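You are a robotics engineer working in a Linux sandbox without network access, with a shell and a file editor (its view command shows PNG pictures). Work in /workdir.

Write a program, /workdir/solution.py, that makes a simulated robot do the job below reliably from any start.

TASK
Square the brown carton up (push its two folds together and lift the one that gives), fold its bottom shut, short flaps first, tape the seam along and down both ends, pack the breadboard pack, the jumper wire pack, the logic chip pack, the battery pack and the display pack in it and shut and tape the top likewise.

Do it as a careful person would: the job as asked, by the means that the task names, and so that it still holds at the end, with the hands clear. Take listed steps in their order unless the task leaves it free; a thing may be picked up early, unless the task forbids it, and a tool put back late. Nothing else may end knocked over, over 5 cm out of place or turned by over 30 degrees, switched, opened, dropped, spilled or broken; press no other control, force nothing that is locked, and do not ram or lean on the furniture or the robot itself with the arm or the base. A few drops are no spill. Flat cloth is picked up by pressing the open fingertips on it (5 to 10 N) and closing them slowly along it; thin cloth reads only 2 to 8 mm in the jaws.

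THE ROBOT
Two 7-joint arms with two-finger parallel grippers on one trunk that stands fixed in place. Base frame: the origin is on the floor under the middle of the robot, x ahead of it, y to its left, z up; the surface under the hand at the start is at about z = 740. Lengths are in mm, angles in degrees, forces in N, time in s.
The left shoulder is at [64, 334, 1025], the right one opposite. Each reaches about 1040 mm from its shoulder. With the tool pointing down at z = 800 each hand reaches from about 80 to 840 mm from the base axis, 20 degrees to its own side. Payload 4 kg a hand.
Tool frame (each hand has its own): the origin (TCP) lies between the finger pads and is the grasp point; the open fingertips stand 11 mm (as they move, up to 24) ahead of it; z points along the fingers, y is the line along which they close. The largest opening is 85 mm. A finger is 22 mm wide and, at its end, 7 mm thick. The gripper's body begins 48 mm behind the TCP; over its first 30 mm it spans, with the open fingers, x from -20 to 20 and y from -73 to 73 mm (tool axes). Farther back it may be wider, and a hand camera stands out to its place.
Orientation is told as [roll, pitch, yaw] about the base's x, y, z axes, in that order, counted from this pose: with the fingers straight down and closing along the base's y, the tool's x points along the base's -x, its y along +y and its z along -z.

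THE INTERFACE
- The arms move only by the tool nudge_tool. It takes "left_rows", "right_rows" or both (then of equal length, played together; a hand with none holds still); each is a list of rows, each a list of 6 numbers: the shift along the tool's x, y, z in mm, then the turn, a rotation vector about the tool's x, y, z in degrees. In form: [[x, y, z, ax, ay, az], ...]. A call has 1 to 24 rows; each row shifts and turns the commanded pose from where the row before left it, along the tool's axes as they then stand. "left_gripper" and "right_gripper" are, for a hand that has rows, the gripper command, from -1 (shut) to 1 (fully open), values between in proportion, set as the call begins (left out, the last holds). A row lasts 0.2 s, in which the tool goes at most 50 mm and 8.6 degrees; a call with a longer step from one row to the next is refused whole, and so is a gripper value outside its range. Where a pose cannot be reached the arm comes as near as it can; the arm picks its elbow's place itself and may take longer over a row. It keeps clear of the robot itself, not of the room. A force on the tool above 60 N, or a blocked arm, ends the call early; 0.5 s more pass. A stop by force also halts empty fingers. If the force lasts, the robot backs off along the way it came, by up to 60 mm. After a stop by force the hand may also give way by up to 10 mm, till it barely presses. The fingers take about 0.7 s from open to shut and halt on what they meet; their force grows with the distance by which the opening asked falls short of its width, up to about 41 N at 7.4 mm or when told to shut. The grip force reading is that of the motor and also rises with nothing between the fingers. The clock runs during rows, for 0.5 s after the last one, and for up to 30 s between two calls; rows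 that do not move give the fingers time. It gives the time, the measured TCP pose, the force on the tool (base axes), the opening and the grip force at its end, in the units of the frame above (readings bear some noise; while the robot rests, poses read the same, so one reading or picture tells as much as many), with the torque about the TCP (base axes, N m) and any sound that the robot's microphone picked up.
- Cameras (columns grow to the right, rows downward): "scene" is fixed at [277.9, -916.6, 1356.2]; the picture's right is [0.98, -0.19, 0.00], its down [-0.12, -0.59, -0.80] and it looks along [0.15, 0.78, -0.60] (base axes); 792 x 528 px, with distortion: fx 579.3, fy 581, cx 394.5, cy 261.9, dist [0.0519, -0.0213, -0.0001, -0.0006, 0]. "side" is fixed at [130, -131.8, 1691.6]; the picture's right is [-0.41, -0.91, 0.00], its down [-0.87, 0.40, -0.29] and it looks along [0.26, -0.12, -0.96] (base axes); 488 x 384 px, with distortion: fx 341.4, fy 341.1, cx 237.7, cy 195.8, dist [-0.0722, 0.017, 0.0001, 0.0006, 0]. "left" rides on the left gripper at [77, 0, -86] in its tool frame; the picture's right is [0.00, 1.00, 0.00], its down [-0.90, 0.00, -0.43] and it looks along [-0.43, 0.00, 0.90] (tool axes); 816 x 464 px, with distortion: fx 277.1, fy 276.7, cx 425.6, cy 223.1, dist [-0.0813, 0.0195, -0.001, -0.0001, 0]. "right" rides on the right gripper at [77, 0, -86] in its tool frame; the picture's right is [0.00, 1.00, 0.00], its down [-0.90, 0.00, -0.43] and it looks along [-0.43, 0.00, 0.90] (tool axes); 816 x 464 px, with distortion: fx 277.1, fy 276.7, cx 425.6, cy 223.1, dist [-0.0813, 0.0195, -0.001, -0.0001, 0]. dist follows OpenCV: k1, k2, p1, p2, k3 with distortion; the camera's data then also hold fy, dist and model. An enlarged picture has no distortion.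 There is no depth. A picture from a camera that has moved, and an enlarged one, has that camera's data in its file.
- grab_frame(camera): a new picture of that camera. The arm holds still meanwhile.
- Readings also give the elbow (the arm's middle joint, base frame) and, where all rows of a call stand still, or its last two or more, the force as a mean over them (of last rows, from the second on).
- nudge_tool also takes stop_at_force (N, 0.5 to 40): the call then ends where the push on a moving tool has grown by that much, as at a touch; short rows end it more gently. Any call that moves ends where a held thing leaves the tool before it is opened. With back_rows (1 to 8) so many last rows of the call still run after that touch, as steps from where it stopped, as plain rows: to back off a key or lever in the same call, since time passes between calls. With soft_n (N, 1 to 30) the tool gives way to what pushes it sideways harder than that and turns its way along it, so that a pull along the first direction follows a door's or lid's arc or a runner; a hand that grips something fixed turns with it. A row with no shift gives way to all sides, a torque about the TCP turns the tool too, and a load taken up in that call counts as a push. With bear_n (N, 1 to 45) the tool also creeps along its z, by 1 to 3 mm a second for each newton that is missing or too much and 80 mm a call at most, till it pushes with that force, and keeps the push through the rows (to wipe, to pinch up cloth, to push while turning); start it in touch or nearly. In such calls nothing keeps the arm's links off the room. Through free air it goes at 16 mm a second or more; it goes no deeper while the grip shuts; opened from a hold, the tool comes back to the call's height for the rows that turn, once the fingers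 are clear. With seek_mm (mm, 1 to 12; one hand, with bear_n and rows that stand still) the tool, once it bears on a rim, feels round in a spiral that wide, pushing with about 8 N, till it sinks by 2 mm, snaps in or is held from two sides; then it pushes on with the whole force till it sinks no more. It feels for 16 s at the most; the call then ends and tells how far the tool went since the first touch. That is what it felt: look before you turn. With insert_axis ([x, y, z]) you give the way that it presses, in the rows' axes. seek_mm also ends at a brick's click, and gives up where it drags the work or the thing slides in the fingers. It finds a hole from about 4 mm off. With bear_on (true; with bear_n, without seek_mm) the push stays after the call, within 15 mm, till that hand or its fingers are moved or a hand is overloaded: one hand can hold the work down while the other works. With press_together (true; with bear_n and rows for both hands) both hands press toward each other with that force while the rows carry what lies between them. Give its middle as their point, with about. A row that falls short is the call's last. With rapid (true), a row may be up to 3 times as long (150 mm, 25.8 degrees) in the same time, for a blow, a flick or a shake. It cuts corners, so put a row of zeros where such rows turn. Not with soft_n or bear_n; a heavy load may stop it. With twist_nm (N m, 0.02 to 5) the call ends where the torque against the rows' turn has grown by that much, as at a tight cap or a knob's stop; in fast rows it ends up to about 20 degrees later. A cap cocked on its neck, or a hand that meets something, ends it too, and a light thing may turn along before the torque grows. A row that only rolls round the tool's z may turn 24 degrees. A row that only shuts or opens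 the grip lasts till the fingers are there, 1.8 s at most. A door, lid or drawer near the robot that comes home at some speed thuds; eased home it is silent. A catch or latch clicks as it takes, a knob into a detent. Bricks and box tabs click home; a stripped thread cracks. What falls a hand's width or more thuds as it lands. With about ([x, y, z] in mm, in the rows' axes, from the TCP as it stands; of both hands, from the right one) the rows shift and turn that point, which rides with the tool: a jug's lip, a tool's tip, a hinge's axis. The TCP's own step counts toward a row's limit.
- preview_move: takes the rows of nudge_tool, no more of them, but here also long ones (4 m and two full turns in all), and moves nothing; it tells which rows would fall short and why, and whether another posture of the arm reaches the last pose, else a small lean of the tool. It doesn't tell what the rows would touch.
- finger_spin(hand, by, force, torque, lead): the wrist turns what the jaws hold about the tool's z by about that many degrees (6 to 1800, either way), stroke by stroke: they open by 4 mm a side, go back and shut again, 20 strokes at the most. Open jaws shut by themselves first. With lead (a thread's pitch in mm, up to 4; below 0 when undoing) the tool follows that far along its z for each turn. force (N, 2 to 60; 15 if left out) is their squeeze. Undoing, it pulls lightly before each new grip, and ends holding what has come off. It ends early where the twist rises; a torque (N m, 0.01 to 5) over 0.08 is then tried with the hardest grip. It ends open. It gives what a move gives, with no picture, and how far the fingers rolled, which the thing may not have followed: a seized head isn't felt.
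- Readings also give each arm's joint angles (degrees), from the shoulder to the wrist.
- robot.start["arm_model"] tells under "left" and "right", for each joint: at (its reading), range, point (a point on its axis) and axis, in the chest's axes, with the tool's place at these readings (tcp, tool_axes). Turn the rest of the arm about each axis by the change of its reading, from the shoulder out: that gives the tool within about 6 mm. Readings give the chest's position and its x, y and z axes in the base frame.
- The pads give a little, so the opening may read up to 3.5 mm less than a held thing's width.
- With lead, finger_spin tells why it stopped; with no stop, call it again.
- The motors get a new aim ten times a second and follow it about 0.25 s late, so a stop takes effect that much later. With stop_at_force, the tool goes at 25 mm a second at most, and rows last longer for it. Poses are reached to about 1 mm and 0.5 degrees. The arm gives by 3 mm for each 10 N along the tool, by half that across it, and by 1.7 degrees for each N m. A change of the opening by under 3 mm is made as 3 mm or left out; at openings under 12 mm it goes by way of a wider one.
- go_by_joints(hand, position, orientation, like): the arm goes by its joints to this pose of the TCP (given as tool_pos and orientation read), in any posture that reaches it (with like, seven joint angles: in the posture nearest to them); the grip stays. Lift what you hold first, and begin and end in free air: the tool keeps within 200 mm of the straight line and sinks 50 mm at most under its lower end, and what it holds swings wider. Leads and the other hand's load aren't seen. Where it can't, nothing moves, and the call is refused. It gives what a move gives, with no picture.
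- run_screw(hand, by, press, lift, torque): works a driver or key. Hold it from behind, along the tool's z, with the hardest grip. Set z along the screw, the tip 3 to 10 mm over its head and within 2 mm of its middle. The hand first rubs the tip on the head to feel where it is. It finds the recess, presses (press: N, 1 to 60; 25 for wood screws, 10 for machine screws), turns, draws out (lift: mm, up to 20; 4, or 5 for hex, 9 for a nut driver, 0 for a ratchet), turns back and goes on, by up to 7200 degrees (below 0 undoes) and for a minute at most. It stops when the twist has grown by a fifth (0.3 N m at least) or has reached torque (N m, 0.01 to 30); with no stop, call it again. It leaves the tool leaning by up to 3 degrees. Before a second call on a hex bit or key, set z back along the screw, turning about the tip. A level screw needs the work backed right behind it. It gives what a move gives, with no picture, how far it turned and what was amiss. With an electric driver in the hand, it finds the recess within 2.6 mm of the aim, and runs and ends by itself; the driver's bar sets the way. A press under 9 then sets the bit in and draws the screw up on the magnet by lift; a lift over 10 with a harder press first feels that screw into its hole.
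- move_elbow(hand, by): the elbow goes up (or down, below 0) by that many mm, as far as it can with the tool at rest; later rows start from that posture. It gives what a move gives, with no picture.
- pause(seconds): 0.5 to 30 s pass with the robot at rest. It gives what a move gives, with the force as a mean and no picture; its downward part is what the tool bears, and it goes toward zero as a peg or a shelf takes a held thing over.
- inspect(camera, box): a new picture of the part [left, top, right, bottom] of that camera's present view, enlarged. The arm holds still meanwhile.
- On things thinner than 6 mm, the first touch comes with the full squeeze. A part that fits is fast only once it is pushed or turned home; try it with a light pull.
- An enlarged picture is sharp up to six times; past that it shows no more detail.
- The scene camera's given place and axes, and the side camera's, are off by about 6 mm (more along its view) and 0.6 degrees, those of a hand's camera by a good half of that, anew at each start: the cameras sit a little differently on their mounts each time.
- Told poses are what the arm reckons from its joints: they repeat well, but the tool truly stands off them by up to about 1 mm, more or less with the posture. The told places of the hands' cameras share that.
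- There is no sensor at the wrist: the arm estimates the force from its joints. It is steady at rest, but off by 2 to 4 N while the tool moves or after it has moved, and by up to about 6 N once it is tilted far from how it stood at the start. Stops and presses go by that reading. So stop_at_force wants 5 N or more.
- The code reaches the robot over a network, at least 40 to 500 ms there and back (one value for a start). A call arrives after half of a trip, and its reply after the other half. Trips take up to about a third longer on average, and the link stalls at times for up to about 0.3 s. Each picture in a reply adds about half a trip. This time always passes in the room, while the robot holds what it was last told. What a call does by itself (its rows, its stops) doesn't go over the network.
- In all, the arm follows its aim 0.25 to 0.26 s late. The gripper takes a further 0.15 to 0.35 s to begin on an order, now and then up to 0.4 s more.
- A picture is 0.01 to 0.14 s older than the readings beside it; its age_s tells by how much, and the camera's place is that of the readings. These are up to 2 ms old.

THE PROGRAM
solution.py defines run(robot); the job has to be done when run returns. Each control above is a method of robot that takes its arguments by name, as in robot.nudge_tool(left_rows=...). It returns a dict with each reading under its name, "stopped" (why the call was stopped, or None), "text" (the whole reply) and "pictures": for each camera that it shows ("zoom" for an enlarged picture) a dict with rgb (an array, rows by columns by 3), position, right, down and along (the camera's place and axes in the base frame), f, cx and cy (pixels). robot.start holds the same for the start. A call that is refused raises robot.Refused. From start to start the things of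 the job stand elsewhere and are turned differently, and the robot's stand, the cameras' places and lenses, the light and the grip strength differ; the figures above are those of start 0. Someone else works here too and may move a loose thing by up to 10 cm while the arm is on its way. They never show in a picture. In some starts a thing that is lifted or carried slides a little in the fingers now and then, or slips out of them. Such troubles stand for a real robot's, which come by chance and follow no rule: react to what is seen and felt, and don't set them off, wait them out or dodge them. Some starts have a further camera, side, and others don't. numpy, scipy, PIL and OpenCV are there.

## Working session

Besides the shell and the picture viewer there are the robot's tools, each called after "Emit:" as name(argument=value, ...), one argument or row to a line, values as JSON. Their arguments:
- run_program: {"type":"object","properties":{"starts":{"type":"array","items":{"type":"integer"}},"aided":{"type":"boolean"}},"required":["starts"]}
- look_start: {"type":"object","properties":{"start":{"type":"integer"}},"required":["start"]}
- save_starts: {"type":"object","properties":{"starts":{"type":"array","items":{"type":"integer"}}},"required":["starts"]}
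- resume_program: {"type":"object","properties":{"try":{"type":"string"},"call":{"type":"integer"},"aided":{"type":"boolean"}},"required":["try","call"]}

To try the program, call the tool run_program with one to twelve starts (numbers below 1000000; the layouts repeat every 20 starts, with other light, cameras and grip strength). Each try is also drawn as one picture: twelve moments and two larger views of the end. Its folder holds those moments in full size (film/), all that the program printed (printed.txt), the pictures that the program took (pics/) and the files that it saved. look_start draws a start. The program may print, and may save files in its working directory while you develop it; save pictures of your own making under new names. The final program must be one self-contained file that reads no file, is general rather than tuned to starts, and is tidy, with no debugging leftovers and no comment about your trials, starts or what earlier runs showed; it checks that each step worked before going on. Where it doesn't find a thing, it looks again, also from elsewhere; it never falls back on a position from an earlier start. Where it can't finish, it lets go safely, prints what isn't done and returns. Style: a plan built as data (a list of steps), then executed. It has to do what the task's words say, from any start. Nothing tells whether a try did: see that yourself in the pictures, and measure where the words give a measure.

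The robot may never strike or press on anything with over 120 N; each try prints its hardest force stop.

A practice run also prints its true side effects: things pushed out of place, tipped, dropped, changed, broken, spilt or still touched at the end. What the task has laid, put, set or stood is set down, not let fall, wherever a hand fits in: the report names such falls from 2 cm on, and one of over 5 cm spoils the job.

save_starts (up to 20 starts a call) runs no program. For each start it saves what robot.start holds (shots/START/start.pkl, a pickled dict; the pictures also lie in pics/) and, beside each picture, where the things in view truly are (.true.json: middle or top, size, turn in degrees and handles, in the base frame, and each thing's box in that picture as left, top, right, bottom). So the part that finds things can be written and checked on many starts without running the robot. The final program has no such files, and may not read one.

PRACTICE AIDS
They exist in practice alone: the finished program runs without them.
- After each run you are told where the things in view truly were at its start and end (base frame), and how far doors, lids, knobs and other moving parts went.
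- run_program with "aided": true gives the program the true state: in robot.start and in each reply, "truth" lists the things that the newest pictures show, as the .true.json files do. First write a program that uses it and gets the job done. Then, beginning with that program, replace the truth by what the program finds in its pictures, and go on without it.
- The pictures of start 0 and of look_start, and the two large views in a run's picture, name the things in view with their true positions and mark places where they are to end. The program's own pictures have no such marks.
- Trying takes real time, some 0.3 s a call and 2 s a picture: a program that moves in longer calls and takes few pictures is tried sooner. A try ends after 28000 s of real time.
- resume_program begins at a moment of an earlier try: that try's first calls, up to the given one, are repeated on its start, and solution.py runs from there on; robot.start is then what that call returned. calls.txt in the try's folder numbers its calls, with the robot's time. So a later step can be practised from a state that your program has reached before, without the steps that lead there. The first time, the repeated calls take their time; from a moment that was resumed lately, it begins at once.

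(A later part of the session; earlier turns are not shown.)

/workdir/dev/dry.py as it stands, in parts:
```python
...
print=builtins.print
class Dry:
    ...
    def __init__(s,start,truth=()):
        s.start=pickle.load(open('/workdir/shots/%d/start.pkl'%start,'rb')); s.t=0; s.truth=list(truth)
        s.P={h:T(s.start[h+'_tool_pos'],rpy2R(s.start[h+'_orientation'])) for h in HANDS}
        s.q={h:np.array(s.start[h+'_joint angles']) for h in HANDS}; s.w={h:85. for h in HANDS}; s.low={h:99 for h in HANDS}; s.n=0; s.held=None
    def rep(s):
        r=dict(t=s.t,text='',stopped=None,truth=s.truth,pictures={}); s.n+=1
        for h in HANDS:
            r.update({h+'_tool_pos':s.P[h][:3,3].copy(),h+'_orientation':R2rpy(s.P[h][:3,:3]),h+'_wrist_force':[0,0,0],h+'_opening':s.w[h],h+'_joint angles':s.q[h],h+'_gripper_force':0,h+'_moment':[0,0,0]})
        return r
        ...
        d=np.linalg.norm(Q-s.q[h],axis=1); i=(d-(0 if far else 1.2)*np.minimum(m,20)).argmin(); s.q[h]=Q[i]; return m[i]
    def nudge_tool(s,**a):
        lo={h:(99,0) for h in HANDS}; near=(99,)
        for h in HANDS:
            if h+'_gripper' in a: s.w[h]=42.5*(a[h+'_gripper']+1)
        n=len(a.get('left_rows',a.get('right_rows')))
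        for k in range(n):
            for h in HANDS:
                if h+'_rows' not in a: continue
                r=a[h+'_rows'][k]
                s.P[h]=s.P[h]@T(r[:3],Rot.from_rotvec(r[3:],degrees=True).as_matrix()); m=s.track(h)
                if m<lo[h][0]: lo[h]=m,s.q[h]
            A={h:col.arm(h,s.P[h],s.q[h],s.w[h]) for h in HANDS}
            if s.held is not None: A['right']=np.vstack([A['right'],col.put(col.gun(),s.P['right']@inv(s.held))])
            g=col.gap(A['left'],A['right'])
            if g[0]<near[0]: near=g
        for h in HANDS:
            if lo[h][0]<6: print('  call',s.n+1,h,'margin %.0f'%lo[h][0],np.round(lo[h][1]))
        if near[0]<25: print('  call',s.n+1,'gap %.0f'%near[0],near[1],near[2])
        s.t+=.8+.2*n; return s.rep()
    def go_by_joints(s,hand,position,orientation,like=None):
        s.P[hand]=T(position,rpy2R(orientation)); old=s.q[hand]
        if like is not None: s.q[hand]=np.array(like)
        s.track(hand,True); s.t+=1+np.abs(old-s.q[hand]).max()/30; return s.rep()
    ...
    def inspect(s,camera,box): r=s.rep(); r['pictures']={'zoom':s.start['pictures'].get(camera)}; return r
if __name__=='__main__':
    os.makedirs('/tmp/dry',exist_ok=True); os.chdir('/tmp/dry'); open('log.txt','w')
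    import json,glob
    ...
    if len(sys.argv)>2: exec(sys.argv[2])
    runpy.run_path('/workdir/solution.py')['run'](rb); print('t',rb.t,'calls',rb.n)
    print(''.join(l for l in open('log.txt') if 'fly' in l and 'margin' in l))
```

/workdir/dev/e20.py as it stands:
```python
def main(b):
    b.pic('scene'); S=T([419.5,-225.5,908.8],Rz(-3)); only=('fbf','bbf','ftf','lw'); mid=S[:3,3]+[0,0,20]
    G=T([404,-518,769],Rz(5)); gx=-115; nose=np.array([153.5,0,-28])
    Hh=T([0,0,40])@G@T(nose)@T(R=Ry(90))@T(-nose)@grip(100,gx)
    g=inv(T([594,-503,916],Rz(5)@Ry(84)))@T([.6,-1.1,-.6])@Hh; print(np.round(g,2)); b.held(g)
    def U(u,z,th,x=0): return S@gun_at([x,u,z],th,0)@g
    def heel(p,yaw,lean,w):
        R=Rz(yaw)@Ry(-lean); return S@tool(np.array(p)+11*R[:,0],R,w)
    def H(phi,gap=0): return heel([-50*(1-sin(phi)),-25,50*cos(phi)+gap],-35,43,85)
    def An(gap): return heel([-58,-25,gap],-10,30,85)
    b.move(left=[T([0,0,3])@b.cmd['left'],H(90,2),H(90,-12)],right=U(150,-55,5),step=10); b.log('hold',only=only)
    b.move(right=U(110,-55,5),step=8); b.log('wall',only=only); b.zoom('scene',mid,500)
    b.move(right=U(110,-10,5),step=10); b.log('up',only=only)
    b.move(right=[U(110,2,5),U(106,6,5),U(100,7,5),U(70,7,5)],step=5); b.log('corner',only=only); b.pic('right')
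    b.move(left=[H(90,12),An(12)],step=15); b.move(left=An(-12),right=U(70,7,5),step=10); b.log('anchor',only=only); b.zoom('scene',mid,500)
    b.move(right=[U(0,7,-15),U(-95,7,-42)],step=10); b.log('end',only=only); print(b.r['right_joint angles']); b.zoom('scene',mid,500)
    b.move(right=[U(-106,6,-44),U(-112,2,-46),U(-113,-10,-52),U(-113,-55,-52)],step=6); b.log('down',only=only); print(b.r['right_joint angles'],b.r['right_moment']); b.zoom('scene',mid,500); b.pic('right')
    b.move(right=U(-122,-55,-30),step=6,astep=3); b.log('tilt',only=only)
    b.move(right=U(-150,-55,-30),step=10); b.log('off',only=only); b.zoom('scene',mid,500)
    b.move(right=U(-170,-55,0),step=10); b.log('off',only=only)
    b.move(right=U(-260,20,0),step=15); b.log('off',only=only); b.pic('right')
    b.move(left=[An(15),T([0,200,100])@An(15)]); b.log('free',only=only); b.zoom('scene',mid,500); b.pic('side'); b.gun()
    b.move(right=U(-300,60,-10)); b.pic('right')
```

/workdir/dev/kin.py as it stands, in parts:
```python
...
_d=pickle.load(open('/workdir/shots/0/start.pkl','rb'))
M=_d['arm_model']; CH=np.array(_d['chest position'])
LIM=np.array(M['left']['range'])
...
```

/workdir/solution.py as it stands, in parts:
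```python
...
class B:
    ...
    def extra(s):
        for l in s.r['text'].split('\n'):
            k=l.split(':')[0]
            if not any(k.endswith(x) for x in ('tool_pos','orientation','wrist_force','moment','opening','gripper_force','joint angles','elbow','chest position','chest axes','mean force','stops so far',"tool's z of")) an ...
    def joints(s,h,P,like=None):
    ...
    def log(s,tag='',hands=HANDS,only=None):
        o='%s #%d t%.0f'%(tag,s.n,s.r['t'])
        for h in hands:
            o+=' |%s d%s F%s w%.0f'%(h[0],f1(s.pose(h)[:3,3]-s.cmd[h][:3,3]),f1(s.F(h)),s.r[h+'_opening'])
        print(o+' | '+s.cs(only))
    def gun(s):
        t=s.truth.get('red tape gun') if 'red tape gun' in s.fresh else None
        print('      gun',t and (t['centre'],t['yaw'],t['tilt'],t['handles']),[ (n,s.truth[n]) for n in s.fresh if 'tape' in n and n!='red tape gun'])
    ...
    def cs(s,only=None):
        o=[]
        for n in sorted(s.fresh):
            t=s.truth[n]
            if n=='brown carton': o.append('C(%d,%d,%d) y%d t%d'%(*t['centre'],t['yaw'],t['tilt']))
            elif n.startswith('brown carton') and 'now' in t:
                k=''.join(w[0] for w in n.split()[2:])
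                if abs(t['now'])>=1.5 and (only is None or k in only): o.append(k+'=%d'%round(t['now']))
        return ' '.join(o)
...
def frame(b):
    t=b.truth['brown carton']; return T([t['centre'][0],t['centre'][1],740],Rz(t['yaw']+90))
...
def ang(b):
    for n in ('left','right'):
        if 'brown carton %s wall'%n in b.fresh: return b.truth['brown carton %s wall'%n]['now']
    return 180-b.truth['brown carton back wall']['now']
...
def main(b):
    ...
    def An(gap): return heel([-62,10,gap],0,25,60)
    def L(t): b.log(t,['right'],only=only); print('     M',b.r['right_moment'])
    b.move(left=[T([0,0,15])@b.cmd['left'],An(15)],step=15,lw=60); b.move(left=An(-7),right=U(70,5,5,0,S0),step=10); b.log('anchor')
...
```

View /workdir/view/a.png

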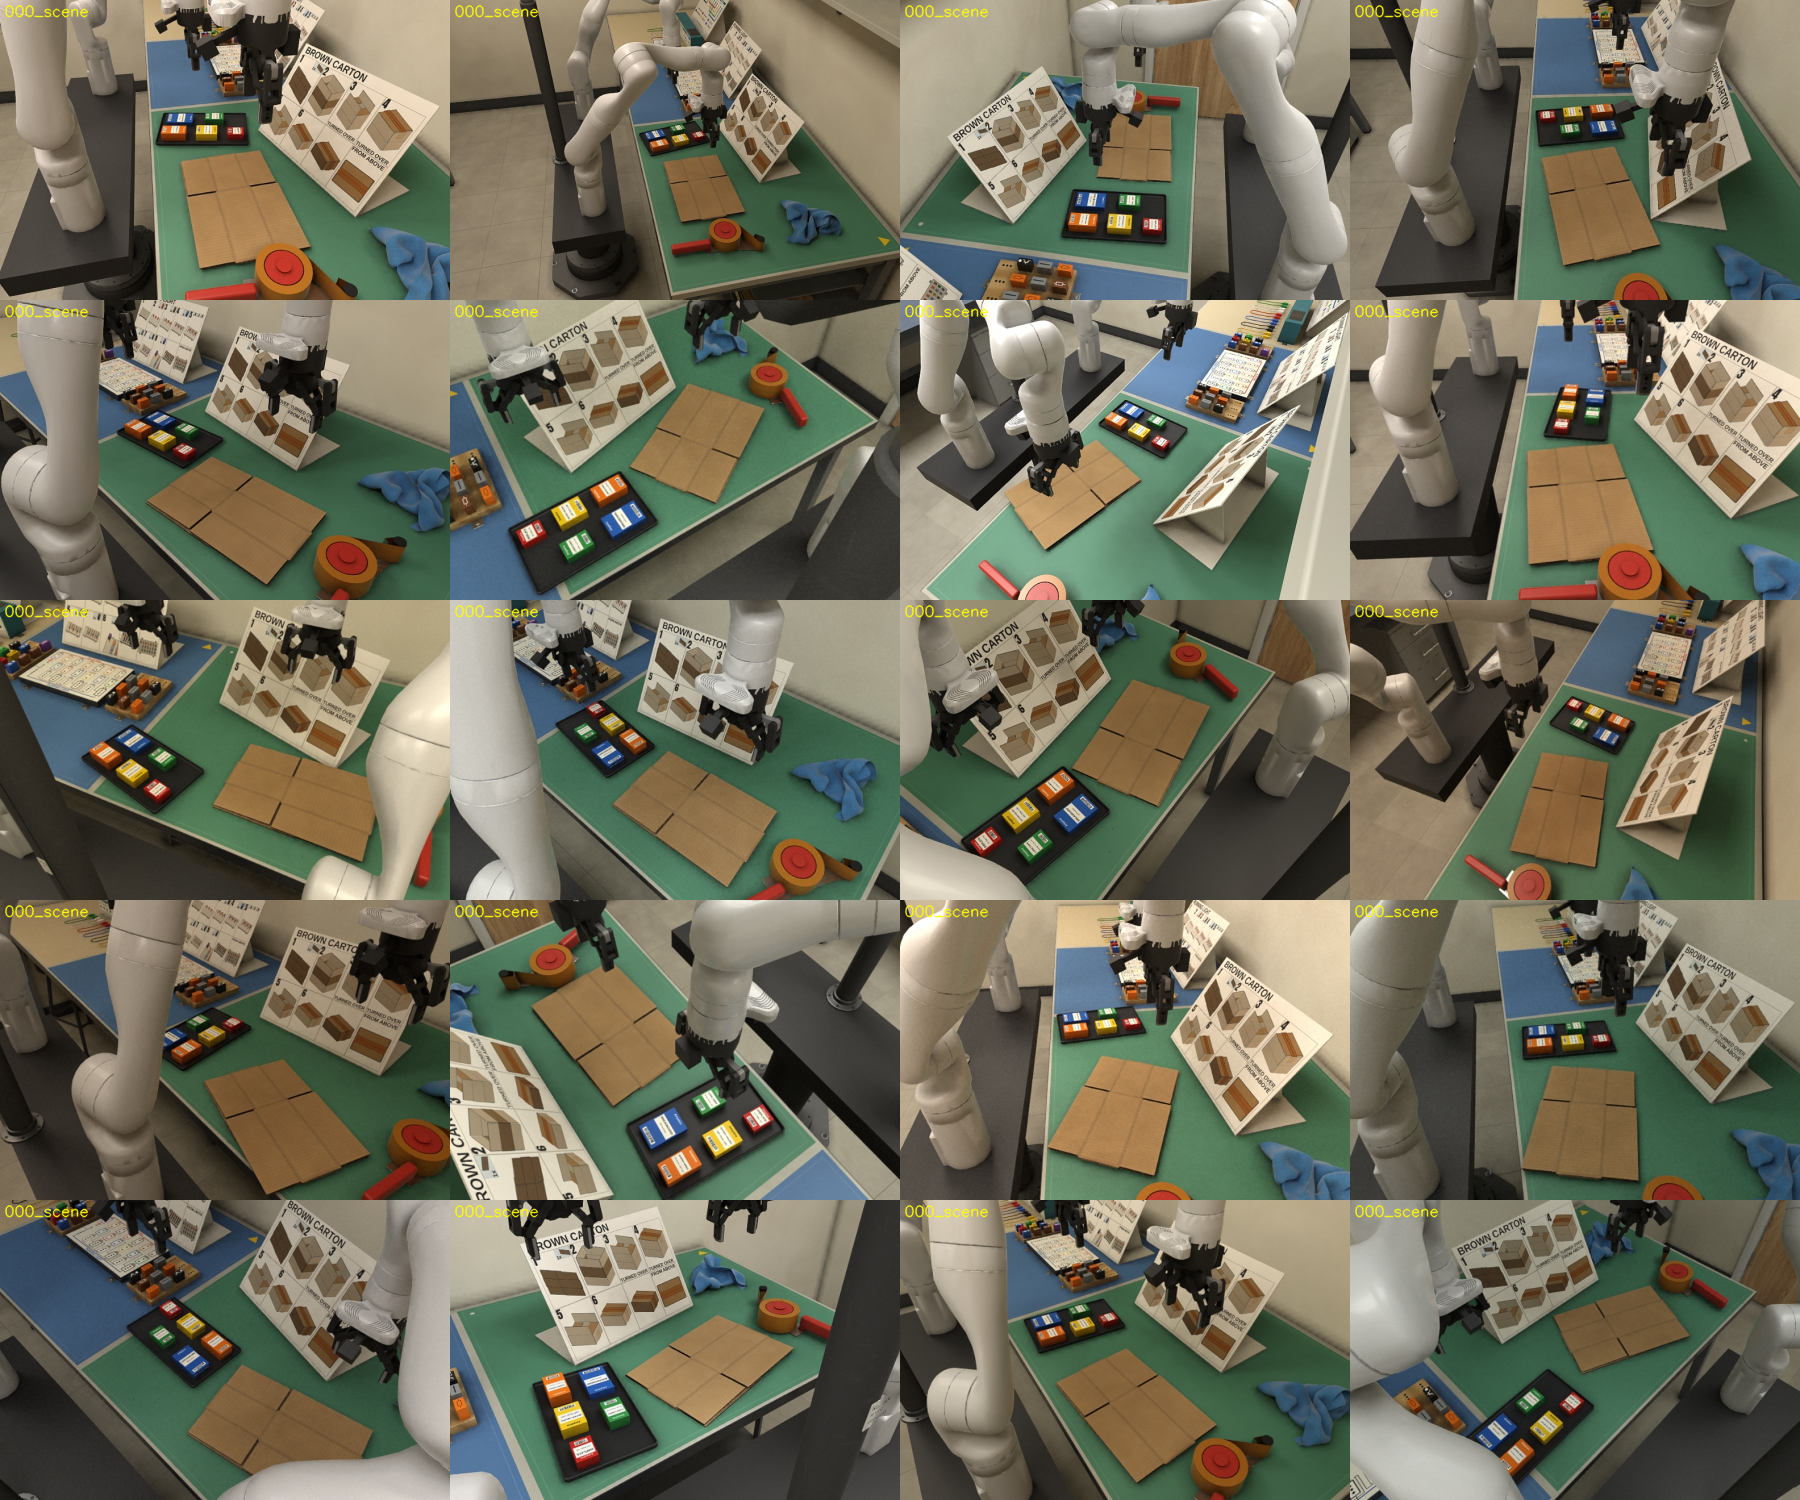

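```bash
cd /workdir; mkdir -p src
cat > src/a_base.py <<'E'
"""Square a flat carton, tape its bottom shut, pack five packs in it and tape its top shut.

Lengths are in mm, angles in degrees, forces in N. Poses are 4x4 matrices in the base frame.
"""
import re

import cv2
import numpy as np
from scipy.optimize import least_squares
from scipy.spatial.transform import Rotation

TABLE = 740.0
HANDS = ('left', 'right')
SIDE = {'left': 1, 'right': -1}
SHOULDER = {'left': np.array([64., 334., 1025.]), 'right': np.array([64., -334., 1025.])}
WRIST = 310.0       # from the grasp point back to the wrist
FINGER = 11.0       # half the width of a finger
OPEN = 85.0


class Trouble(Exception):
    """A step did not go as it should."""


class Dropped(Trouble):
    """A held thing has left the fingers."""


# ---------------------------------------------------------------- geometry

inv = np.linalg.inv
norm = np.linalg.norm
DOWN = np.diag([-1., 1., -1.])


def cos(a):
    return np.cos(np.radians(a))


def sin(a):
    return np.sin(np.radians(a))


def wrap(a, period=360):
    return (a + period / 2) % period - period / 2


def heading(v):
    return float(np.degrees(np.arctan2(v[1], v[0])))


def Rx(a):
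    return np.array([[1, 0, 0], [0, cos(a), -sin(a)], [0, sin(a), cos(a)]])


def Ry(a):
    return np.array([[cos(a), 0, sin(a)], [0, 1, 0], [-sin(a), 0, cos(a)]])


def Rz(a):
    return np.array([[cos(a), -sin(a), 0], [sin(a), cos(a), 0], [0, 0, 1]])


def T(position=(0, 0, 0), rotation=None):
    pose = np.eye(4)
    pose[:3, 3] = position
    if rotation is not None:
        pose[:3, :3] = rotation
    return pose


def at(frame, points):
    """Points given in a frame, in that frame's parent."""
    return np.asarray(points, float) @ frame[:3, :3].T + frame[:3, 3]


def raised(pose, height):
    return T([0, 0, height]) @ pose


def step_between(a, b):
    """The shift and the turn from pose a to pose b, in a's axes."""
    d = inv(a) @ b
    return np.r_[d[:3, 3], Rotation.from_matrix(d[:3, :3]).as_rotvec(degrees=True)]


def swing(lean, toward):
    return Rz(toward) @ Ry(lean) @ Rz(-toward)


def attitude(facing, lean=0., toward=0.):
    """Tool axes with the camera on the side `facing` and the wrist leaning toward `toward`."""
    return swing(lean, toward) @ Rz(facing + 180) @ DOWN


def lean_and_facing(pose):
    """The inverse of attitude(), with the lean as a vector."""
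    up = -pose[:3, 2]
    lean, toward = np.degrees(np.arccos(np.clip(up[2], -1, 1))), heading(up)
    return lean * np.array([cos(toward), sin(toward)]), heading(swing(lean, toward).T @ pose[:3, 0])


def tip_ahead(opening):
    """How far the fingertips stand ahead of the grasp point."""
    return 11 + 57.15 * (np.sqrt(1 - (opening / 114.3 - 0.087) ** 2) - 0.754)


def tips_at(point, axes, opening):
    """The pose that has the middle of the fingertips at a point."""
    return T(np.asarray(point, float) - axes[:, 2] * tip_ahead(opening), axes)


def touching(point, normal, axes, opening):
    """The pose whose foremost fingertip edge lies at a point of a surface with this normal."""
    normal = np.asarray(normal, float)
    shift = sum(axes[:, i] * half * np.tanh(6 * axes[:, i] @ normal)
                for i, half in ((0, FINGER), (1, opening / 2 + 7)))
    return tips_at(np.asarray(point, float) + shift, axes, opening)


# ---------------------------------------------------------------- the arms

class Arms:
    """Moves the hands through lists of poses and keeps the newest readings."""

    def __init__(self, robot):
        self.robot = robot
        self.now = robot.start
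        self.aimed = {}                         # the commanded poses
        self.facing = {}                        # their facing, counted on past a full turn
        self.bearing = {}                       # poses with which a hand keeps pressing
        self.holding = {h: 0 for h in HANDS}    # the width of what a hand holds
        self.sounds = []
        for hand in HANDS:
            self.take_stock(hand)

    def call(self, name, **args):
        try:
            reply = getattr(self.robot, name)(**args)
        except self.robot.Refused as refusal:
            raise Trouble('%s was refused: %s' % (name, refusal))
        if 'left_tool_pos' in reply:
            self.now = reply
        self.sounds += re.findall(r'heard: (.*)', reply['text'])
        dev.called(self, name, reply)  #dev
        return reply

    def pose(self, hand):
        turn = Rotation.from_euler('xyz', self.now[hand + '_orientation'], degrees=True)
        return T(self.now[hand + '_tool_pos'], turn.as_matrix() @ DOWN)

    def force(self, hand):
        return np.array(self.now[hand + '_wrist_force'], float)

    def opening(self, hand):
        return self.now[hand + '_opening']

    def give(self, hand):
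        """How far the hand is pushed off its commanded place."""
        return self.pose(hand)[:3, 3] - self.aimed[hand][:3, 3]

    def outward(self, hand, pose):
        return heading(pose[:3, 3] - SHOULDER[hand])

    def take_stock(self, hand):
        """Read the pose, and from the last joint how far the wrist is wound."""
        self.aimed[hand] = pose = self.pose(hand)
        wound = self.outward(hand, pose) - SIDE[hand] * self.now[hand + '_joint angles'][6]
        self.facing[hand] = wound + wrap(lean_and_facing(pose)[1] - wound)

    def knots(self, hand, poses):
        """Position, lean and facing of each pose, rolling the way that the wrist can."""
        knots, last = [], self.facing[hand]
        for pose in poses:
            lean, facing = lean_and_facing(pose)
            middle = last if abs(wrap(facing - last)) < 30 else self.outward(hand, pose)
            last = middle + wrap(facing - middle)
            knots.append(np.r_[pose[:3, 3], lean, last])
        return knots

    @staticmethod
    def pose_of(knot):
        return T(knot[:3], attitude(knot[5], norm(knot[3:5]), heading(knot[3:5])))

    def divide(self, goals, step, turn):
        """Cut the hands' ways into rows of equal number."""
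        count = max(len(poses) for poses in goals.values())
        knots = {h: self.knots(h, [self.aimed[h]] + p + p[-1:] * (count - len(p))) for h, p in goals.items()}
        ways = {h: k[:1] for h, k in knots.items()}
        for i in range(count):
            rows = 1
            while True:
                parts = {h: np.linspace(k[i], k[i + 1], rows + 1) for h, k in knots.items()}
                need = max(max(norm(p[1, :3] - p[0, :3]) / step, abs(p[1, 5] - p[0, 5]) / 20,
                               max(norm(step_between(self.pose_of(a), self.pose_of(b))[3:])
                                   for a, b in zip(p, p[1:])) / turn) for p in parts.values())
                if need <= 1.001:
                    break
                rows = max(rows + 1, int(rows * need))
            for hand, part in parts.items():
                ways[hand] += list(part[1:])
        return ways

    def move(self, left=None, right=None, lw=None, rw=None, step=45., turn=8., wait=0, **options):
        """Go through poses with either hand or both; lw and rw are openings, set at the outset.

        Returns True if a touch that was asked for ended the move.
        """
        goals, openings = {}, {'left': lw, 'right': rw}
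        for hand, poses in (('left', left), ('right', right)):
            if poses is not None:
                self.bearing.pop(hand, None)
                goals[hand] = list(poses) if isinstance(poses, list) else [poses]
            elif hand in self.bearing or openings[hand] is not None:
                goals[hand] = [self.bearing.get(hand, self.aimed[hand])]
        ways = {h: way + way[-1:] * wait for h, way in self.divide(goals, step, turn).items()}
        grips = {h + '_gripper': float(np.clip(w / 42.5 - 1, -1, 1)) for h, w in openings.items() if w is not None}
        done, total = 0, len(next(iter(ways.values()))) - 1
        while done < total:
            end = min(total, done + 24)
            rows = {}
            for hand, way in ways.items():
                poses = [self.pose_of(knot) for knot in way[done:end + 1]]
                rows[hand + '_rows'] = [step_between(a, b).tolist() for a, b in zip(poses, poses[1:])]
                self.aimed[hand], self.facing[hand] = poses[-1], way[end][5]
            reply = self.call('nudge_tool', **rows, **grips, **options)
            short = 'out of reach' in reply['text']
            if reply['stopped'] or short:
                for hand in HANDS if reply['stopped'] else ways:
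                    self.take_stock(hand)
            self.check_holds()
            if short:
                raise Trouble('a pose was out of reach')
            if reply['stopped'] and 'left the tool' in reply['text']:
                row = min(total, done + int(re.search(r'stopped in row (\d+)', reply['text']).group(1)))
                rest = {h: [self.pose_of(k) for k in way[row:]] for h, way in ways.items() if h not in self.bearing}
                return self.move(**rest, lw=lw, rw=rw, step=max(step, 20.), turn=8.3, **options)
            if reply['stopped'] and 'as was asked' in reply['text']:
                return True
            if reply['stopped']:
                raise Trouble('the arm was stopped: %s' % reply['stopped'])
            done, grips = end, {}
        return False

    def move_one(self, hand, poses=None, opening=None, **options):
        return self.move(**{hand: poses, hand[0] + 'w': opening}, **options)

    def check_holds(self):
        for hand, width in self.holding.items():
            if width and self.opening(hand) < width / 2:
                self.holding[hand] = 0
                raise Dropped('the %s hand lost what it held' % hand)

    def keep_pressing(self, hand):
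        self.bearing[hand] = self.aimed[hand]

    def fly(self, hand, pose):
        """Go to a pose by the joints, into the plain elbow-up posture."""
        outward, side = self.outward(hand, pose), SIDE[hand]
        like = [-side * outward, 20, 0, 85, 0, 70, -side * wrap(lean_and_facing(pose)[1] - outward)]
        angles = Rotation.from_matrix(pose[:3, :3] @ DOWN).as_euler('xyz', degrees=True)
        self.call('go_by_joints', hand=hand, position=pose[:3, 3].tolist(), orientation=angles.tolist(),
                  like=[float(v) for v in like])
        self.take_stock(hand)

    def pause(self, seconds):
        self.call('pause', seconds=seconds)

    def picture(self, camera):
        return self.call('grab_frame', camera=camera)['pictures'][camera]


E
cat > src/b_model.py <<'E'
# ---------------------------------------------------------------- the things

LENGTH, WIDTH = 107.0, 76.5         # from the carton's middle to the middle of its end and long walls
CARD = 1.8                          # half the thickness of the card
FLAP = 75.0
LONG_HINGE, SHORT_HINGE = 46.0, 42.0
LID = LONG_HINGE + CARD             # from the carton's middle to the outside of its shut flaps
ROLLER = 12.0                       # radius of the tape gun's roller
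ROLLER_AT = np.array([141.5, -51.5, 0.])
HANDLE_AT = np.array([-45., -19., 0.])
GUN_HEIGHT = 29.0                   # of the gun's middle, as it lies on its side
TAB = 55.0                          # how far the tape runs down each end


class Carton:
    """The squared carton. Its frame has x across, y along the seam and z toward the end being worked on."""

    def __init__(self, frame):
        self.frame = frame
        self.skew = 0.0
        self.flaps = np.zeros(4)        # how far each is folded in: left, right (long), near, far (short)
        self.under = np.zeros(4)        # those of the other end

    def top(self):
        """The frame of the upper flaps' outside, once they are shut."""
        return self.frame @ T([0, 0, LID])

    def points(self):
        return np.array([corner for panel in self.panels() for corner in panel])

    def panels(self):
        """The corners of the four walls and the eight flaps, in the carton's frame."""
        across = WIDTH * np.array([cos(self.skew), sin(self.skew), 0])
        along, z = np.array([0, LENGTH, 0]), np.array([0, 0, 1.])
        end_out = np.array([-sin(self.skew), cos(self.skew), 0])
        walls = [(-across, along, np.array([-1., 0, 0]), LONG_HINGE, 1.0),
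                 (across, along, np.array([1., 0, 0]), LONG_HINGE, 1.0),
                 (-along, across, -end_out, SHORT_HINGE, 0.94), (along, across, end_out, SHORT_HINGE, 0.94)]
        panels = []
        for i, (middle, half, out, hinge, share) in enumerate(walls):
            panels.append([middle + a * half + b * hinge * z for a, b in ((-1, -1), (1, -1), (1, 1), (-1, 1))])
            for sign, fold in ((1, self.flaps[i]), (-1, self.under[i])):
                root, reach = middle + sign * hinge * z, FLAP * (sign * z * cos(fold) - out * sin(fold))
                panels.append([root + a * share * half + b * reach for a, b in ((-1, 0), (1, 0), (1, 1), (-1, 1))])
        return panels

    def rest_height(self, axes):
        """The height of the middle when the carton, turned like this, touches the table."""
        heights = self.points() @ axes[2]
        low = heights < heights.min() + 1
        return TABLE - heights.min() + (CARD if low.sum() > 8 else 0)


def gun_grip(lean=30.):
    """The tool's pose in the gun's frame (x to the nose, z up as it lies) when it holds the handle."""
    return T(HANDLE_AT, attitude(0, lean, 180))


def gun_upright(u, z, lean):
    """The gun's pose in the frame of the carton's top, with its roller at (0, u, z)."""
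    return T([0, u, z], Rx(-lean) @ Ry(90)) @ T(-ROLLER_AT)


E
cat > src/d_job.py <<'E'
# ---------------------------------------------------------------- the job

SEAM_YAW = -70.0        # the carton is worked on with its seam nearly straight ahead


class Job:
    def __init__(self, robot):
        self.arms = Arms(robot)
        self.eyes = Eyes(self.arms)
        self.carton = None
        self.place = None       # where the carton is worked on
        self.gun = None
        self.gun_home = None

    # ------------------------------------------------------------ looking

    def watch_pose(self, top):
        """From here the left camera looks straight down on the carton."""
        ahead = T(top[:3, 3], Rz(SEAM_YAW))
        return ahead @ tips_at([-100, 0, 190], attitude(0, 25, 180), OPEN)

    def aside_pose(self, top):
        """Here the right hand waits out of the left camera's view."""
        return T(top[:3, 3], Rz(SEAM_YAW)) @ tips_at([215, 0, 170], attitude(0, 10, 0), OPEN)

    def look_at_carton(self):
        carton, arms = self.carton, self.arms
        top = T(np.r_[carton.frame[:2, 3], at(carton.frame, carton.points())[:, 2].max() - 60])
        arms.move(left=self.watch_pose(top), right=None if arms.holding['right'] else self.aside_pose(top), lw=OPEN)
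        self.eyes.find_carton(carton)
        return carton.top()

    # ------------------------------------------------------------ turning the carton

    def turn_carton(self):
        """Slide the carton by one long flap to the work place, with its seam ahead."""
        arms, carton = self.arms, self.carton
        top = self.look_at_carton()
        yaw = heading(top[:3, 0])
        if norm(top[:2, 3] - self.place) < 12 and abs(wrap(yaw - SEAM_YAW)) < 5:
            return
        fold = carton.flaps[1]
        pinch = T([WIDTH - 55 * sin(fold), WIDTH * sin(carton.skew), 55 - CARD], attitude(90))
        goal = T(np.r_[self.place, top[2, 3]], Rz(SEAM_YAW))
        arms.move(left=T([0, 60, 0]) @ arms.aimed['left'], right=raised(top @ pinch, 70), rw=50)
        arms.move(right=top @ pinch, step=25)
        arms.move(rw=0, wait=4)
        dev.note('pinched')  #dev
        way = [T(top[:3, 3] + t * (goal[:3, 3] - top[:3, 3]), Rz(yaw + t * wrap(SEAM_YAW - yaw))) @ raised(pinch, 2)
               for t in np.linspace(0, 1, 6)]
        arms.move(right=way + [goal @ pinch], step=15, turn=4)
        arms.move(rw=40, wait=3)
        arms.move(right=raised(goal @ pinch, 80))
        carton.frame = goal @ T([0, 0, -LID])

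    # ------------------------------------------------------------ flaps

    def fold_short_flaps(self, bend):
        """Both hands push the short flaps in past level at once, and hold them till they have set."""
        arms, carton = self.arms, self.carton
        top = self.look_at_carton()

        def pose(hand, fold, gap=0.):
            side = SIDE[hand]
            out, up = np.array([0, side, 0.]), np.array([0, 0, 1.])
            normal = out * cos(fold) + up * sin(fold)
            point = (np.array([22, side * LENGTH, SHORT_HINGE - LID]) + 55 * (up * cos(fold) - out * sin(fold))
                     + normal * (CARD + gap))
            return top @ touching(point, normal, swing(12, 90 * side) @ attitude(0, 18, 180), 0)

        def both(folds, gap=0., lift=0., **options):
            arms.move(**{h: [raised(pose(h, f, gap), lift) for f in folds] for h in HANDS}, **options)

        both([0], 18, 70, lw=0, rw=0)
        both([0], 18)
        dev.note('beside')  #dev
        both(np.linspace(0, bend, 10), step=12)
        dev.note('bent')  #dev
        dev.zoom(top)  #dev
        arms.pause(12)
        both(np.linspace(bend, 60, 5), step=20)
        both([55], 10, 80)
        carton.flaps[2:] = 0.6 * bend

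    def fold_long_flaps(self):
        """The right hand keeps the short flaps level while the left folds its flap; then the right folds its own."""
        arms, carton = self.arms, self.carton
        top = self.look_at_carton()

        def bridge(height):
            return top @ tips_at([50, 0, SHORT_HINGE - LID + CARD + height], attitude(0), OPEN)

        def on_edge(fold, gap=0.):
            lean = np.interp(fold, [0, 50], [24, 40])
            edge = np.array([-WIDTH + FLAP * sin(fold) - CARD * cos(fold), 20, FLAP * cos(fold) + CARD * (sin(fold) - 1)])
            slope = min(lean, 90 - fold)
            heel = edge - 14 * np.array([cos(slope), 0, sin(slope)]) + [0, 0, gap]
            axes = attitude(0, lean, 180)
            return top @ tips_at(heel + FINGER * axes[:, 0], axes, 60)

        def outside(fold, gap=0.):
            normal = np.array([cos(fold), 0, sin(fold)])
            point = np.array([WIDTH - 55 * sin(fold), 10, 55 * cos(fold) - CARD]) + normal * (CARD + gap)
            return top @ touching(point, normal, attitude(0, 28, 0), 60)

        start = carton.flaps[0]
        arms.move(left=on_edge(start, 50), right=bridge(130), lw=60, rw=OPEN)
        arms.move(left=on_edge(start, 8), right=bridge(35), step=30)
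        arms.move(right=bridge(-2), step=12)
        dev.note('bridge')  #dev
        arms.move(left=[on_edge(start, -5), on_edge(10, -6), on_edge(20, -6)], step=6)
        dev.note('n20')  #dev
        arms.move(left=[on_edge(35, -5), on_edge(50, -4)], step=8)
        dev.note('n50')  #dev
        dev.zoom(top)  #dev
        arms.keep_pressing('left')
        arms.move(right=[bridge(60), bridge(110)], step=30)
        arms.move(left=[on_edge(65, -4), on_edge(80, -4), on_edge(90, -11)], right=raised(outside(0, 20), 50), rw=60, step=12)
        arms.keep_pressing('left')
        dev.note('n90')  #dev
        arms.move(right=[outside(0, 20), outside(0, 5)], step=25)
        arms.move(right=[outside(f) for f in (0, 10, 20, 35)], step=8)
        dev.note('f35')  #dev
        arms.move(right=[outside(50, -1), outside(68, -3)], step=8)
        dev.note('f68')  #dev
        dev.zoom(top)  #dev
        arms.keep_pressing('right')
        arms.move(left=[on_edge(90), on_edge(75), on_edge(60), on_edge(45), on_edge(40, 30)], step=15)
        arms.move(right=[outside(80, -4), outside(90, -6)], step=8)
        dev.note('f90')  #dev
        arms.pause(5)
        arms.move(right=[outside(75), outside(60), outside(45), raised(outside(40), 40)], step=15)
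        carton.flaps[:] = 48, 48, 88, 88

    # ------------------------------------------------------------ the tape gun

    def take_gun(self):
        arms = self.arms
        arms.move(right=raised(self.gun @ gun_grip(), 200), rw=50)
        self.gun = self.eyes.find_gun(self.gun)
        grip = self.gun @ gun_grip()
        arms.move(right=grip @ T([0, 0, -70]))
        self.eyes.find_gun(self.gun)
        arms.move(right=grip, step=20)
        arms.move(rw=0, wait=5)
        if not 17 < arms.opening('right') < 27:
            raise Trouble('the fingers did not close on the handle')
        arms.holding['right'] = 22
        arms.picture('right')  #dev
        arms.move(right=[raised(grip, 30), raised(grip, 200)], step=30)
        arms.picture('right')  #dev
        dev.note('gun')  #dev

    def put_gun_down(self, where):
        arms = self.arms
        grip = where @ gun_grip()
        arms.move(right=raised(grip, 200))
        arms.move(right=raised(grip, 15), step=35)
        arms.move(right=raised(grip, -3), step=5, stop_at_force=6)
        dev.note('down')  #dev
        arms.holding['right'] = 0
        arms.move(rw=50, wait=4)
        arms.move(right=[arms.aimed['right'] @ T([0, 0, -70]), raised(grip, 200)], step=35)
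        self.gun = where

    def tape_seam(self):
        """Roll the tape up the far end, along the seam and down the near end, while the left hand holds."""
        arms, carton = self.arms, self.carton
        self.take_gun()
        top = self.look_at_carton()

        def straddle(height):
            axes = attitude(55, 25, 235)
            return top @ tips_at(np.array([0, -55, height]) + FINGER * axes[:, 0], axes, OPEN)

        def anchor(height, x=-58):
            axes = attitude(0, 45, 180)
            return top @ tips_at(np.array([x, 0, height]) + FINGER * axes[:, 0], axes, OPEN)

        def gun(u, z, lean):
            return top @ gun_upright(u, z, lean) @ gun_grip(31)

        end = LENGTH + CARD + ROLLER
        arms.move(left=straddle(70))
        arms.move(left=[straddle(45), straddle(-10)], step=12)
        arms.keep_pressing('left')
        dev.note('straddle')  #dev
        arms.picture('left')  #dev
        arms.move(right=[top @ T([170, 0, 0]) @ inv(top) @ gun(end - 30, 60, 8), gun(end + 25, 50, 8), gun(end + 15, -TAB, 8)])
        dev.note('free')  #dev
        for press in (0, 5, 10, 14):
            arms.move(right=gun(end - press, -TAB, 8), step=6)
            dev.note('wall%d' % press)  #dev
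        dev.zoom(top)  #dev
        arms.move(right=gun(end - 14, -10, 8), step=8)
        dev.note('up')  #dev
        arms.move(right=[gun(end - 14, 3, 6), gun(end - 18, 7, 4), gun(end - 30, 8, 0)], step=5)
        dev.note('corner')  #dev
        arms.move(right=gun(20, 8, -10), step=10)
        dev.note('half')  #dev
        arms.keep_pressing('right')
        arms.move(left=[straddle(35), T(top[:3, :3] @ [-70, 0, 0]) @ straddle(45), anchor(35, -75), anchor(10)], step=30)
        dev.note('hop')  #dev
        arms.move(left=anchor(-11), step=8)
        arms.keep_pressing('left')
        dev.note('anchor')  #dev
        dev.zoom(top)  #dev
        arms.move(right=[gun(-40, 6, -35)], step=10, turn=4)
        dev.note('u-40')  #dev
        arms.move(right=[gun(-95, 3, -62)], step=10, turn=4)
        dev.note('end')  #dev
        arms.move(right=[gun(-108, 2, -62), gun(-113, -3, -62), gun(-114, -12, -62)], step=4)
        dev.note('over')  #dev
        dev.zoom(top)  #dev
        arms.move(right=gun(-113, -TAB, -62), step=8)
        dev.note('down')  #dev
        arms.move(right=[gun(-end - 8, -TAB, -62), gun(-end - 14, -TAB - 10, -45)], step=6, turn=4)
        dev.note('off')  #dev
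        arms.move(right=gun(-end - 22, -TAB - 18, -15), step=6, turn=4)
        dev.note('cut')  #dev
        dev.zoom(top)  #dev
        arms.move(right=[gun(-end - 45, -TAB, -15), T(top[:3, :3] @ [120, 0, 0]) @ gun(-end - 45, 40, -15)], step=25)
        dev.note('away')  #dev
        arms.move(left=anchor(40), step=20)
        carton.flaps[:] = 90
        self.put_gun_down(self.gun_home)
        self.look_at_carton()
        arms.picture('right')  #dev


E
cat > src/c_truth.py <<'E'
class Eyes:
    def __init__(self, arms): self.arms=arms
    def find_carton(self, c):
        self.arms.picture('left'); dev.keep('carton',c)
        if not dev.dry: dev.true_carton(c)
    def find_gun(self, g):
        self.arms.picture('right'); dev.keep('gun',g)
        return g if dev.dry else dev.true_gun()


E
cat > src/z_dev.py <<'E'
import pickle, copy, traceback
np.set_printoptions(precision=1, suppress=True, linewidth=170)
def f1(v): return '('+','.join('%.1f'%x for x in v)+')'
class Dev:
    dry=False
    def __init__(s): s.n=0; s.truth={}; s.fresh=set(); s.static={}; s.kept=[]; s.end='bottom'; s.only=None; s.zooms=True
    def log(s,*a):
        with open('log.txt','a') as f: f.write(' '.join(str(x) for x in a)+'\n')
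    def eat(s,r):
        s.fresh=set()
        for t in r.get('truth',[]) or []: s.truth[t['name']]=t; s.fresh.add(t['name'])
    def called(s,arms,name,r):
        s.n+=1; s.eat(r)
        for l in r['text'].split('\n'):
            k=l.split(':')[0]
            if l and not any(k.endswith(x) for x in ('tool_pos','orientation','wrist_force','moment','opening','gripper_force','joint angles','elbow','chest position','chest axes','mean force','stops so far',"tool's z of")) and k!='t' and name in('nudge_tool','go_by_joints','pause'):
                s.log('  TXT#%d'%s.n,l[:200].replace("the force on the tool changed by as much as was asked; the commanded pose now lies on the row's line, as far along as the tool got",'touch'))
    def cs(s):
        o=[]
        for n in sorted(s.fresh):
            t=s.truth[n]
            if n=='brown carton': o.append('C(%d,%d,%d)y%d t%d'%(*t['centre'],t['yaw'],t['tilt']))
            elif n.startswith('brown carton') and 'now' in t:
                k=''.join(w[0] for w in n.split()[2:])
                if k in('bw','rw') or (k=='lw' and abs(t['now']-90)<1.5): continue
                if abs(t['now'])>=1.5 and abs(t['now']-90)>=1: o.append(k+'=%d'%round(t['now']))
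        return ' '.join(o)
    def note(s,tag,*extra):
        a=s.job.arms; R=s.job.carton.frame[:3,:3].T if s.job.carton is not None and s.job.carton.frame[2,2]>.9 else np.eye(3)
        o='%s #%d t%.0f'%(tag,s.n,a.now['t'])
        for h in HANDS: o+=' |%s d%s F%s w%.0f'%(h[0],f1(R@a.give(h)),'('+','.join('%.0f'%x for x in R@a.force(h))+')',a.opening(h))
        if a.holding['right']: o+=' M%.2f'%(R@a.now['right_moment'])[0]
        s.log(o,'|',s.cs(),*extra)
    def zoom(s,top,size=480,c='scene'):
        if s.dry or not s.zooms: return
        a=s.job.arms
        if c not in s.static: s.static[c]=a.picture(c)
        pic=s.static[c]; P=top[:3,3]-pic['position']; z=P@pic['along']
        u,v=pic['cx']+pic['f']*(P@pic['right'])/z,pic['cy']+pic['f']*(P@pic['down'])/z; w=size/z*pic['f']/2
        H,W=pic['rgb'].shape[:2]; hh=w*H/W
        u=np.clip(u,min(w,W/2),max(W-w,W/2)); v=np.clip(v,min(hh,H/2),max(H-hh,H/2))
        a.call('inspect',camera=c,box=[int(max(0,u-w)),int(max(0,v-hh)),int(min(W,u+w)),int(min(H,v+hh))])
    def keep(s,kind,x):
        s.kept.append(dict(n=s.n,kind=kind,guess=copy.deepcopy(x.__dict__ if hasattr(x,'__dict__') else x),truth={n:s.truth[n] for n in s.fresh},t=s.job.arms.now['t'],now={k:v for k,v in s.job.arms.now.items() if k not in('pictures','truth','arm_model')}))
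        pickle.dump(s.kept,open('kept.pkl','wb'))
    def true_gun(s):
        if 'red tape gun' not in s.fresh: s.job.arms.picture('scene')
        t=s.truth['red tape gun']; return T(t['centre'],Rz(t['yaw']))
    def true_carton(s,c):
        N={'front':'brown carton',**{k:'brown carton %s wall'%k for k in('back','left','right')}}
        seen={n:s.truth[n] for n in s.fresh}
        def wall(k):
            if N[k] in seen: return np.array(seen[N[k]]['centre'])
        for cam in ('scene','right'):
            if all(wall(k) is not None for k in N): break
            s.job.arms.picture(cam); seen.update({n:s.truth[n] for n in s.fresh})
        W={k:wall(k) for k in N}
        for k,o,p,q in (('front','back','left','right'),('back','front','left','right'),('left','right','front','back'),('right','left','front','back')):
            if W[k] is None and all(W[j] is not None for j in (o,p,q)): W[k]=W[p]+W[q]-W[o]
        if any(v is None for v in W.values()): s.log('  truth incomplete',list(seen)); return
        mid=sum(W.values())/4; y=W['left']-W['right']; x=W['back']-W['front']; ny,nx=('right','left'),('front','back')
        if y@c.frame[:3,1]<0: y=-y; ny=ny[::-1]
        if x@c.frame[:3,0]<0: x=-x; nx=nx[::-1]
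        y/=norm(y); c.skew=float(np.degrees(np.arcsin(x@y/norm(x)))); x=x-y*(x@y); x/=norm(x)
        R=np.stack([x,y,np.cross(x,y)],1); D=R@c.frame[:3,:3].T; d=mid-c.frame[:3,3]; dy=heading(D[:,0]+[D[1,1],-D[0,1],0])
        c.frame=T(np.r_[mid[:2],c.frame[2,3]],Rz(dy)@c.frame[:3,:3])
        for i,k in enumerate(nx+ny):
            t=seen.get('brown carton %s %s flap'%(k,s.end))
            if t: c.flaps[i]=t['now']
        s.log('  carton #%d'%s.n,f1(mid),'yaw %.1f moved'%heading(R[:,0]),f1(d),'%.1f skew %.1f flaps'%(dy,c.skew),f1(c.flaps))
dev=Dev()
def run(robot):
    dev.dry=type(robot).__name__=='Dry'; dev.eat(robot.start)
    job=dev.job=Job(robot)
    try: main(job)
    except Trouble as e:
        dev.log('TROUBLE',e,traceback.format_exc()[-500:]); dev.note('trouble',job.arms.now['left_joint angles'],job.arms.now['right_joint angles']); job.arms.picture('scene')
E
cat > build <<'E'
#!/bin/bash
# build main.py [eyes.py]: development build
cd /workdir; cat src/a_base.py src/b_model.py ${2:-src/c_truth.py} src/d_job.py src/z_dev.py $1 > solution.py
E
chmod +x build
cat > dev/m1.py <<'E'
def main(job):
    a=job.arms
    job.carton=Carton(T([442.5,-230,861])); job.place=np.array([390,-235.]); job.gun=job.gun_home=T([405,-512,769],Rz(7))
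    a.move(left=[T([0,40,0])@a.aimed['left'],T([0,60,200])@a.aimed['left']],right=[T([0,-40,0])@a.aimed['right'],T([0,-60,200])@a.aimed['right']])
    job.turn_carton(); job.fold_short_flaps(125); job.fold_long_flaps(); job.tape_seam()
E
cat > dev/dry2.py <<'E'
"""dry2.py start [code]: run solution.py on an ideal robot"""
from dry import *
class Dry2(Dry): pass
def patch():
    old=Dry.nudge_tool
    def nt(s,**a):
        job=s.G['dev'].job; s.held=s.G['gun_grip'](31) if job.arms.holding['right']==22 else None
        for k in a:
            if k.endswith('rows'):
                r=np.array(a[k]); assert len(r)<=24 and np.linalg.norm(r[:,:3],axis=1).max()<=50 and np.linalg.norm(r[:,3:],axis=1).max()<=8.6
        r=old(s,**a)
        for h in HANDS:
            if s.w[h]<1 and s.P[h][2,3]<800 or job.arms.holding[h] and s.w[h]<1: r[h+'_opening']=s.w[h]=s.G.get('DRYW',{}).get(h,22)
        return r
    Dry.nudge_tool=nt
patch()
os.makedirs('/tmp/dry',exist_ok=True); os.chdir('/tmp/dry'); open('log.txt','w')
rb=Dry(int(sys.argv[1])); G={'__name__':'sol'}; exec(open('/workdir/solution.py').read(),G); rb.G=G
if len(sys.argv)>2: exec(sys.argv[2])
G['run'](rb); print('t',rb.t,'calls',rb.n)
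L=open('log.txt').read(); print(' '.join(' '.join(l.split()[:2]) for l in L.split('\n') if '|' in l)); print(L[L.find('TROUBLE'):] if 'TROUBLE' in L else '')
E
./build dev/m1.py; ./py dev/dry2.py 17 "
for h in HANDS:
    rb.P[h]=clamp_pose(T([442.5,-230,861]),SIDE[h],135,32,45,70); rb.q[h]=margin(h,rb.P[h],0)[1]
rb.start.update(rb.rep())"
```

```text
  call 2 right margin -2 [-57.  62. -58.  57. -11. 119.  63.]
  call 3 right margin -2 [-57.  60. -58.  56.  -9. 119.  56.]
  call 15 gap 5 [ 399.4 -224.2  998.6] [ 375.8 -232.7  998.6]
  call 17 gap 5 [ 399.6 -224.2 1003.1] [ 375.7 -232.8 1003.1]
  call 25 gap 20 [ 396.4 -194.2 1097.6] [ 407.1 -282.  1083.8]
  call 26 gap 9 [ 396.4 -194.2 1097.6] [ 399.6 -237.9 1098.8]
  call 30 gap 22 [ 401.7 -208.7 1051.8] [ 419.2 -262.5 1053.6]
  call 31 gap 16 [ 438.4 -210.   931.4] [ 437.1 -235.6  936.6]
  call 37 right margin 4 [-105.  100. -122.  141.   86.   92.  -27.]
  call 39 right margin 4 [-103.  103. -120.  141.   89.   92.  -27.]
  call 40 right margin 5 [-100.  110. -113.  140.  101.   93.  -26.]
  call 42 right margin 5 [ -99.  105. -117.  140.   95.   93.  -28.]
  call 48 right UNREACHABLE [ 588.1 -343.8 1149. ]
  call 49 right margin -99 [-32.  65. -84.  19.  14. 130. -92.]
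  call 56 gap 9 [ 375.3 -263.7 1041.4] [ 415.3 -240.7 1043.6]
  call 57 gap -5 [ 375.3 -263.7 1086.4] [ 394.9 -258.8 1104.8]
  call 58 gap 23 [ 416.8 -172.6  927.4] [ 404.9 -208.3  935.1]
  call 59 gap 17 [ 329.4 -204.4  913.4] [ 346.9 -233.6  914.8]
  call 60 gap 15 [ 329.4 -204.4  913.4] [ 337.4 -236.1  911.4]
  call 68 right margin 5 [-105.   79.  -88.  140.  101.   54.  -34.]
  call 69 right margin 5 [-105.   81.  -85.  140.  105.   54.  -35.]
  call 70 right margin 5 [-105.   81.  -85.  140.  105.   54.  -35.]
  call 71 right margin 4 [-109.   77.  -90.  141.   97.   53.  -30.]
t 159.60000000000002 calls 74
pinched #6 beside #13 bent #14 bridge #22 n20 #23 n50 #24 n90 #26 f35 #28 f68 #29 f90 #31 gun #42 straddle #46 free #48 wall0 #49 wall5 #50 wall10 #51 wall14 #52 up #53 corner #54 half #55 hop #56 anchor #57 u-40 #58 end #59 over #60 down #61 off #62 cut #63 away #64 down #68
```

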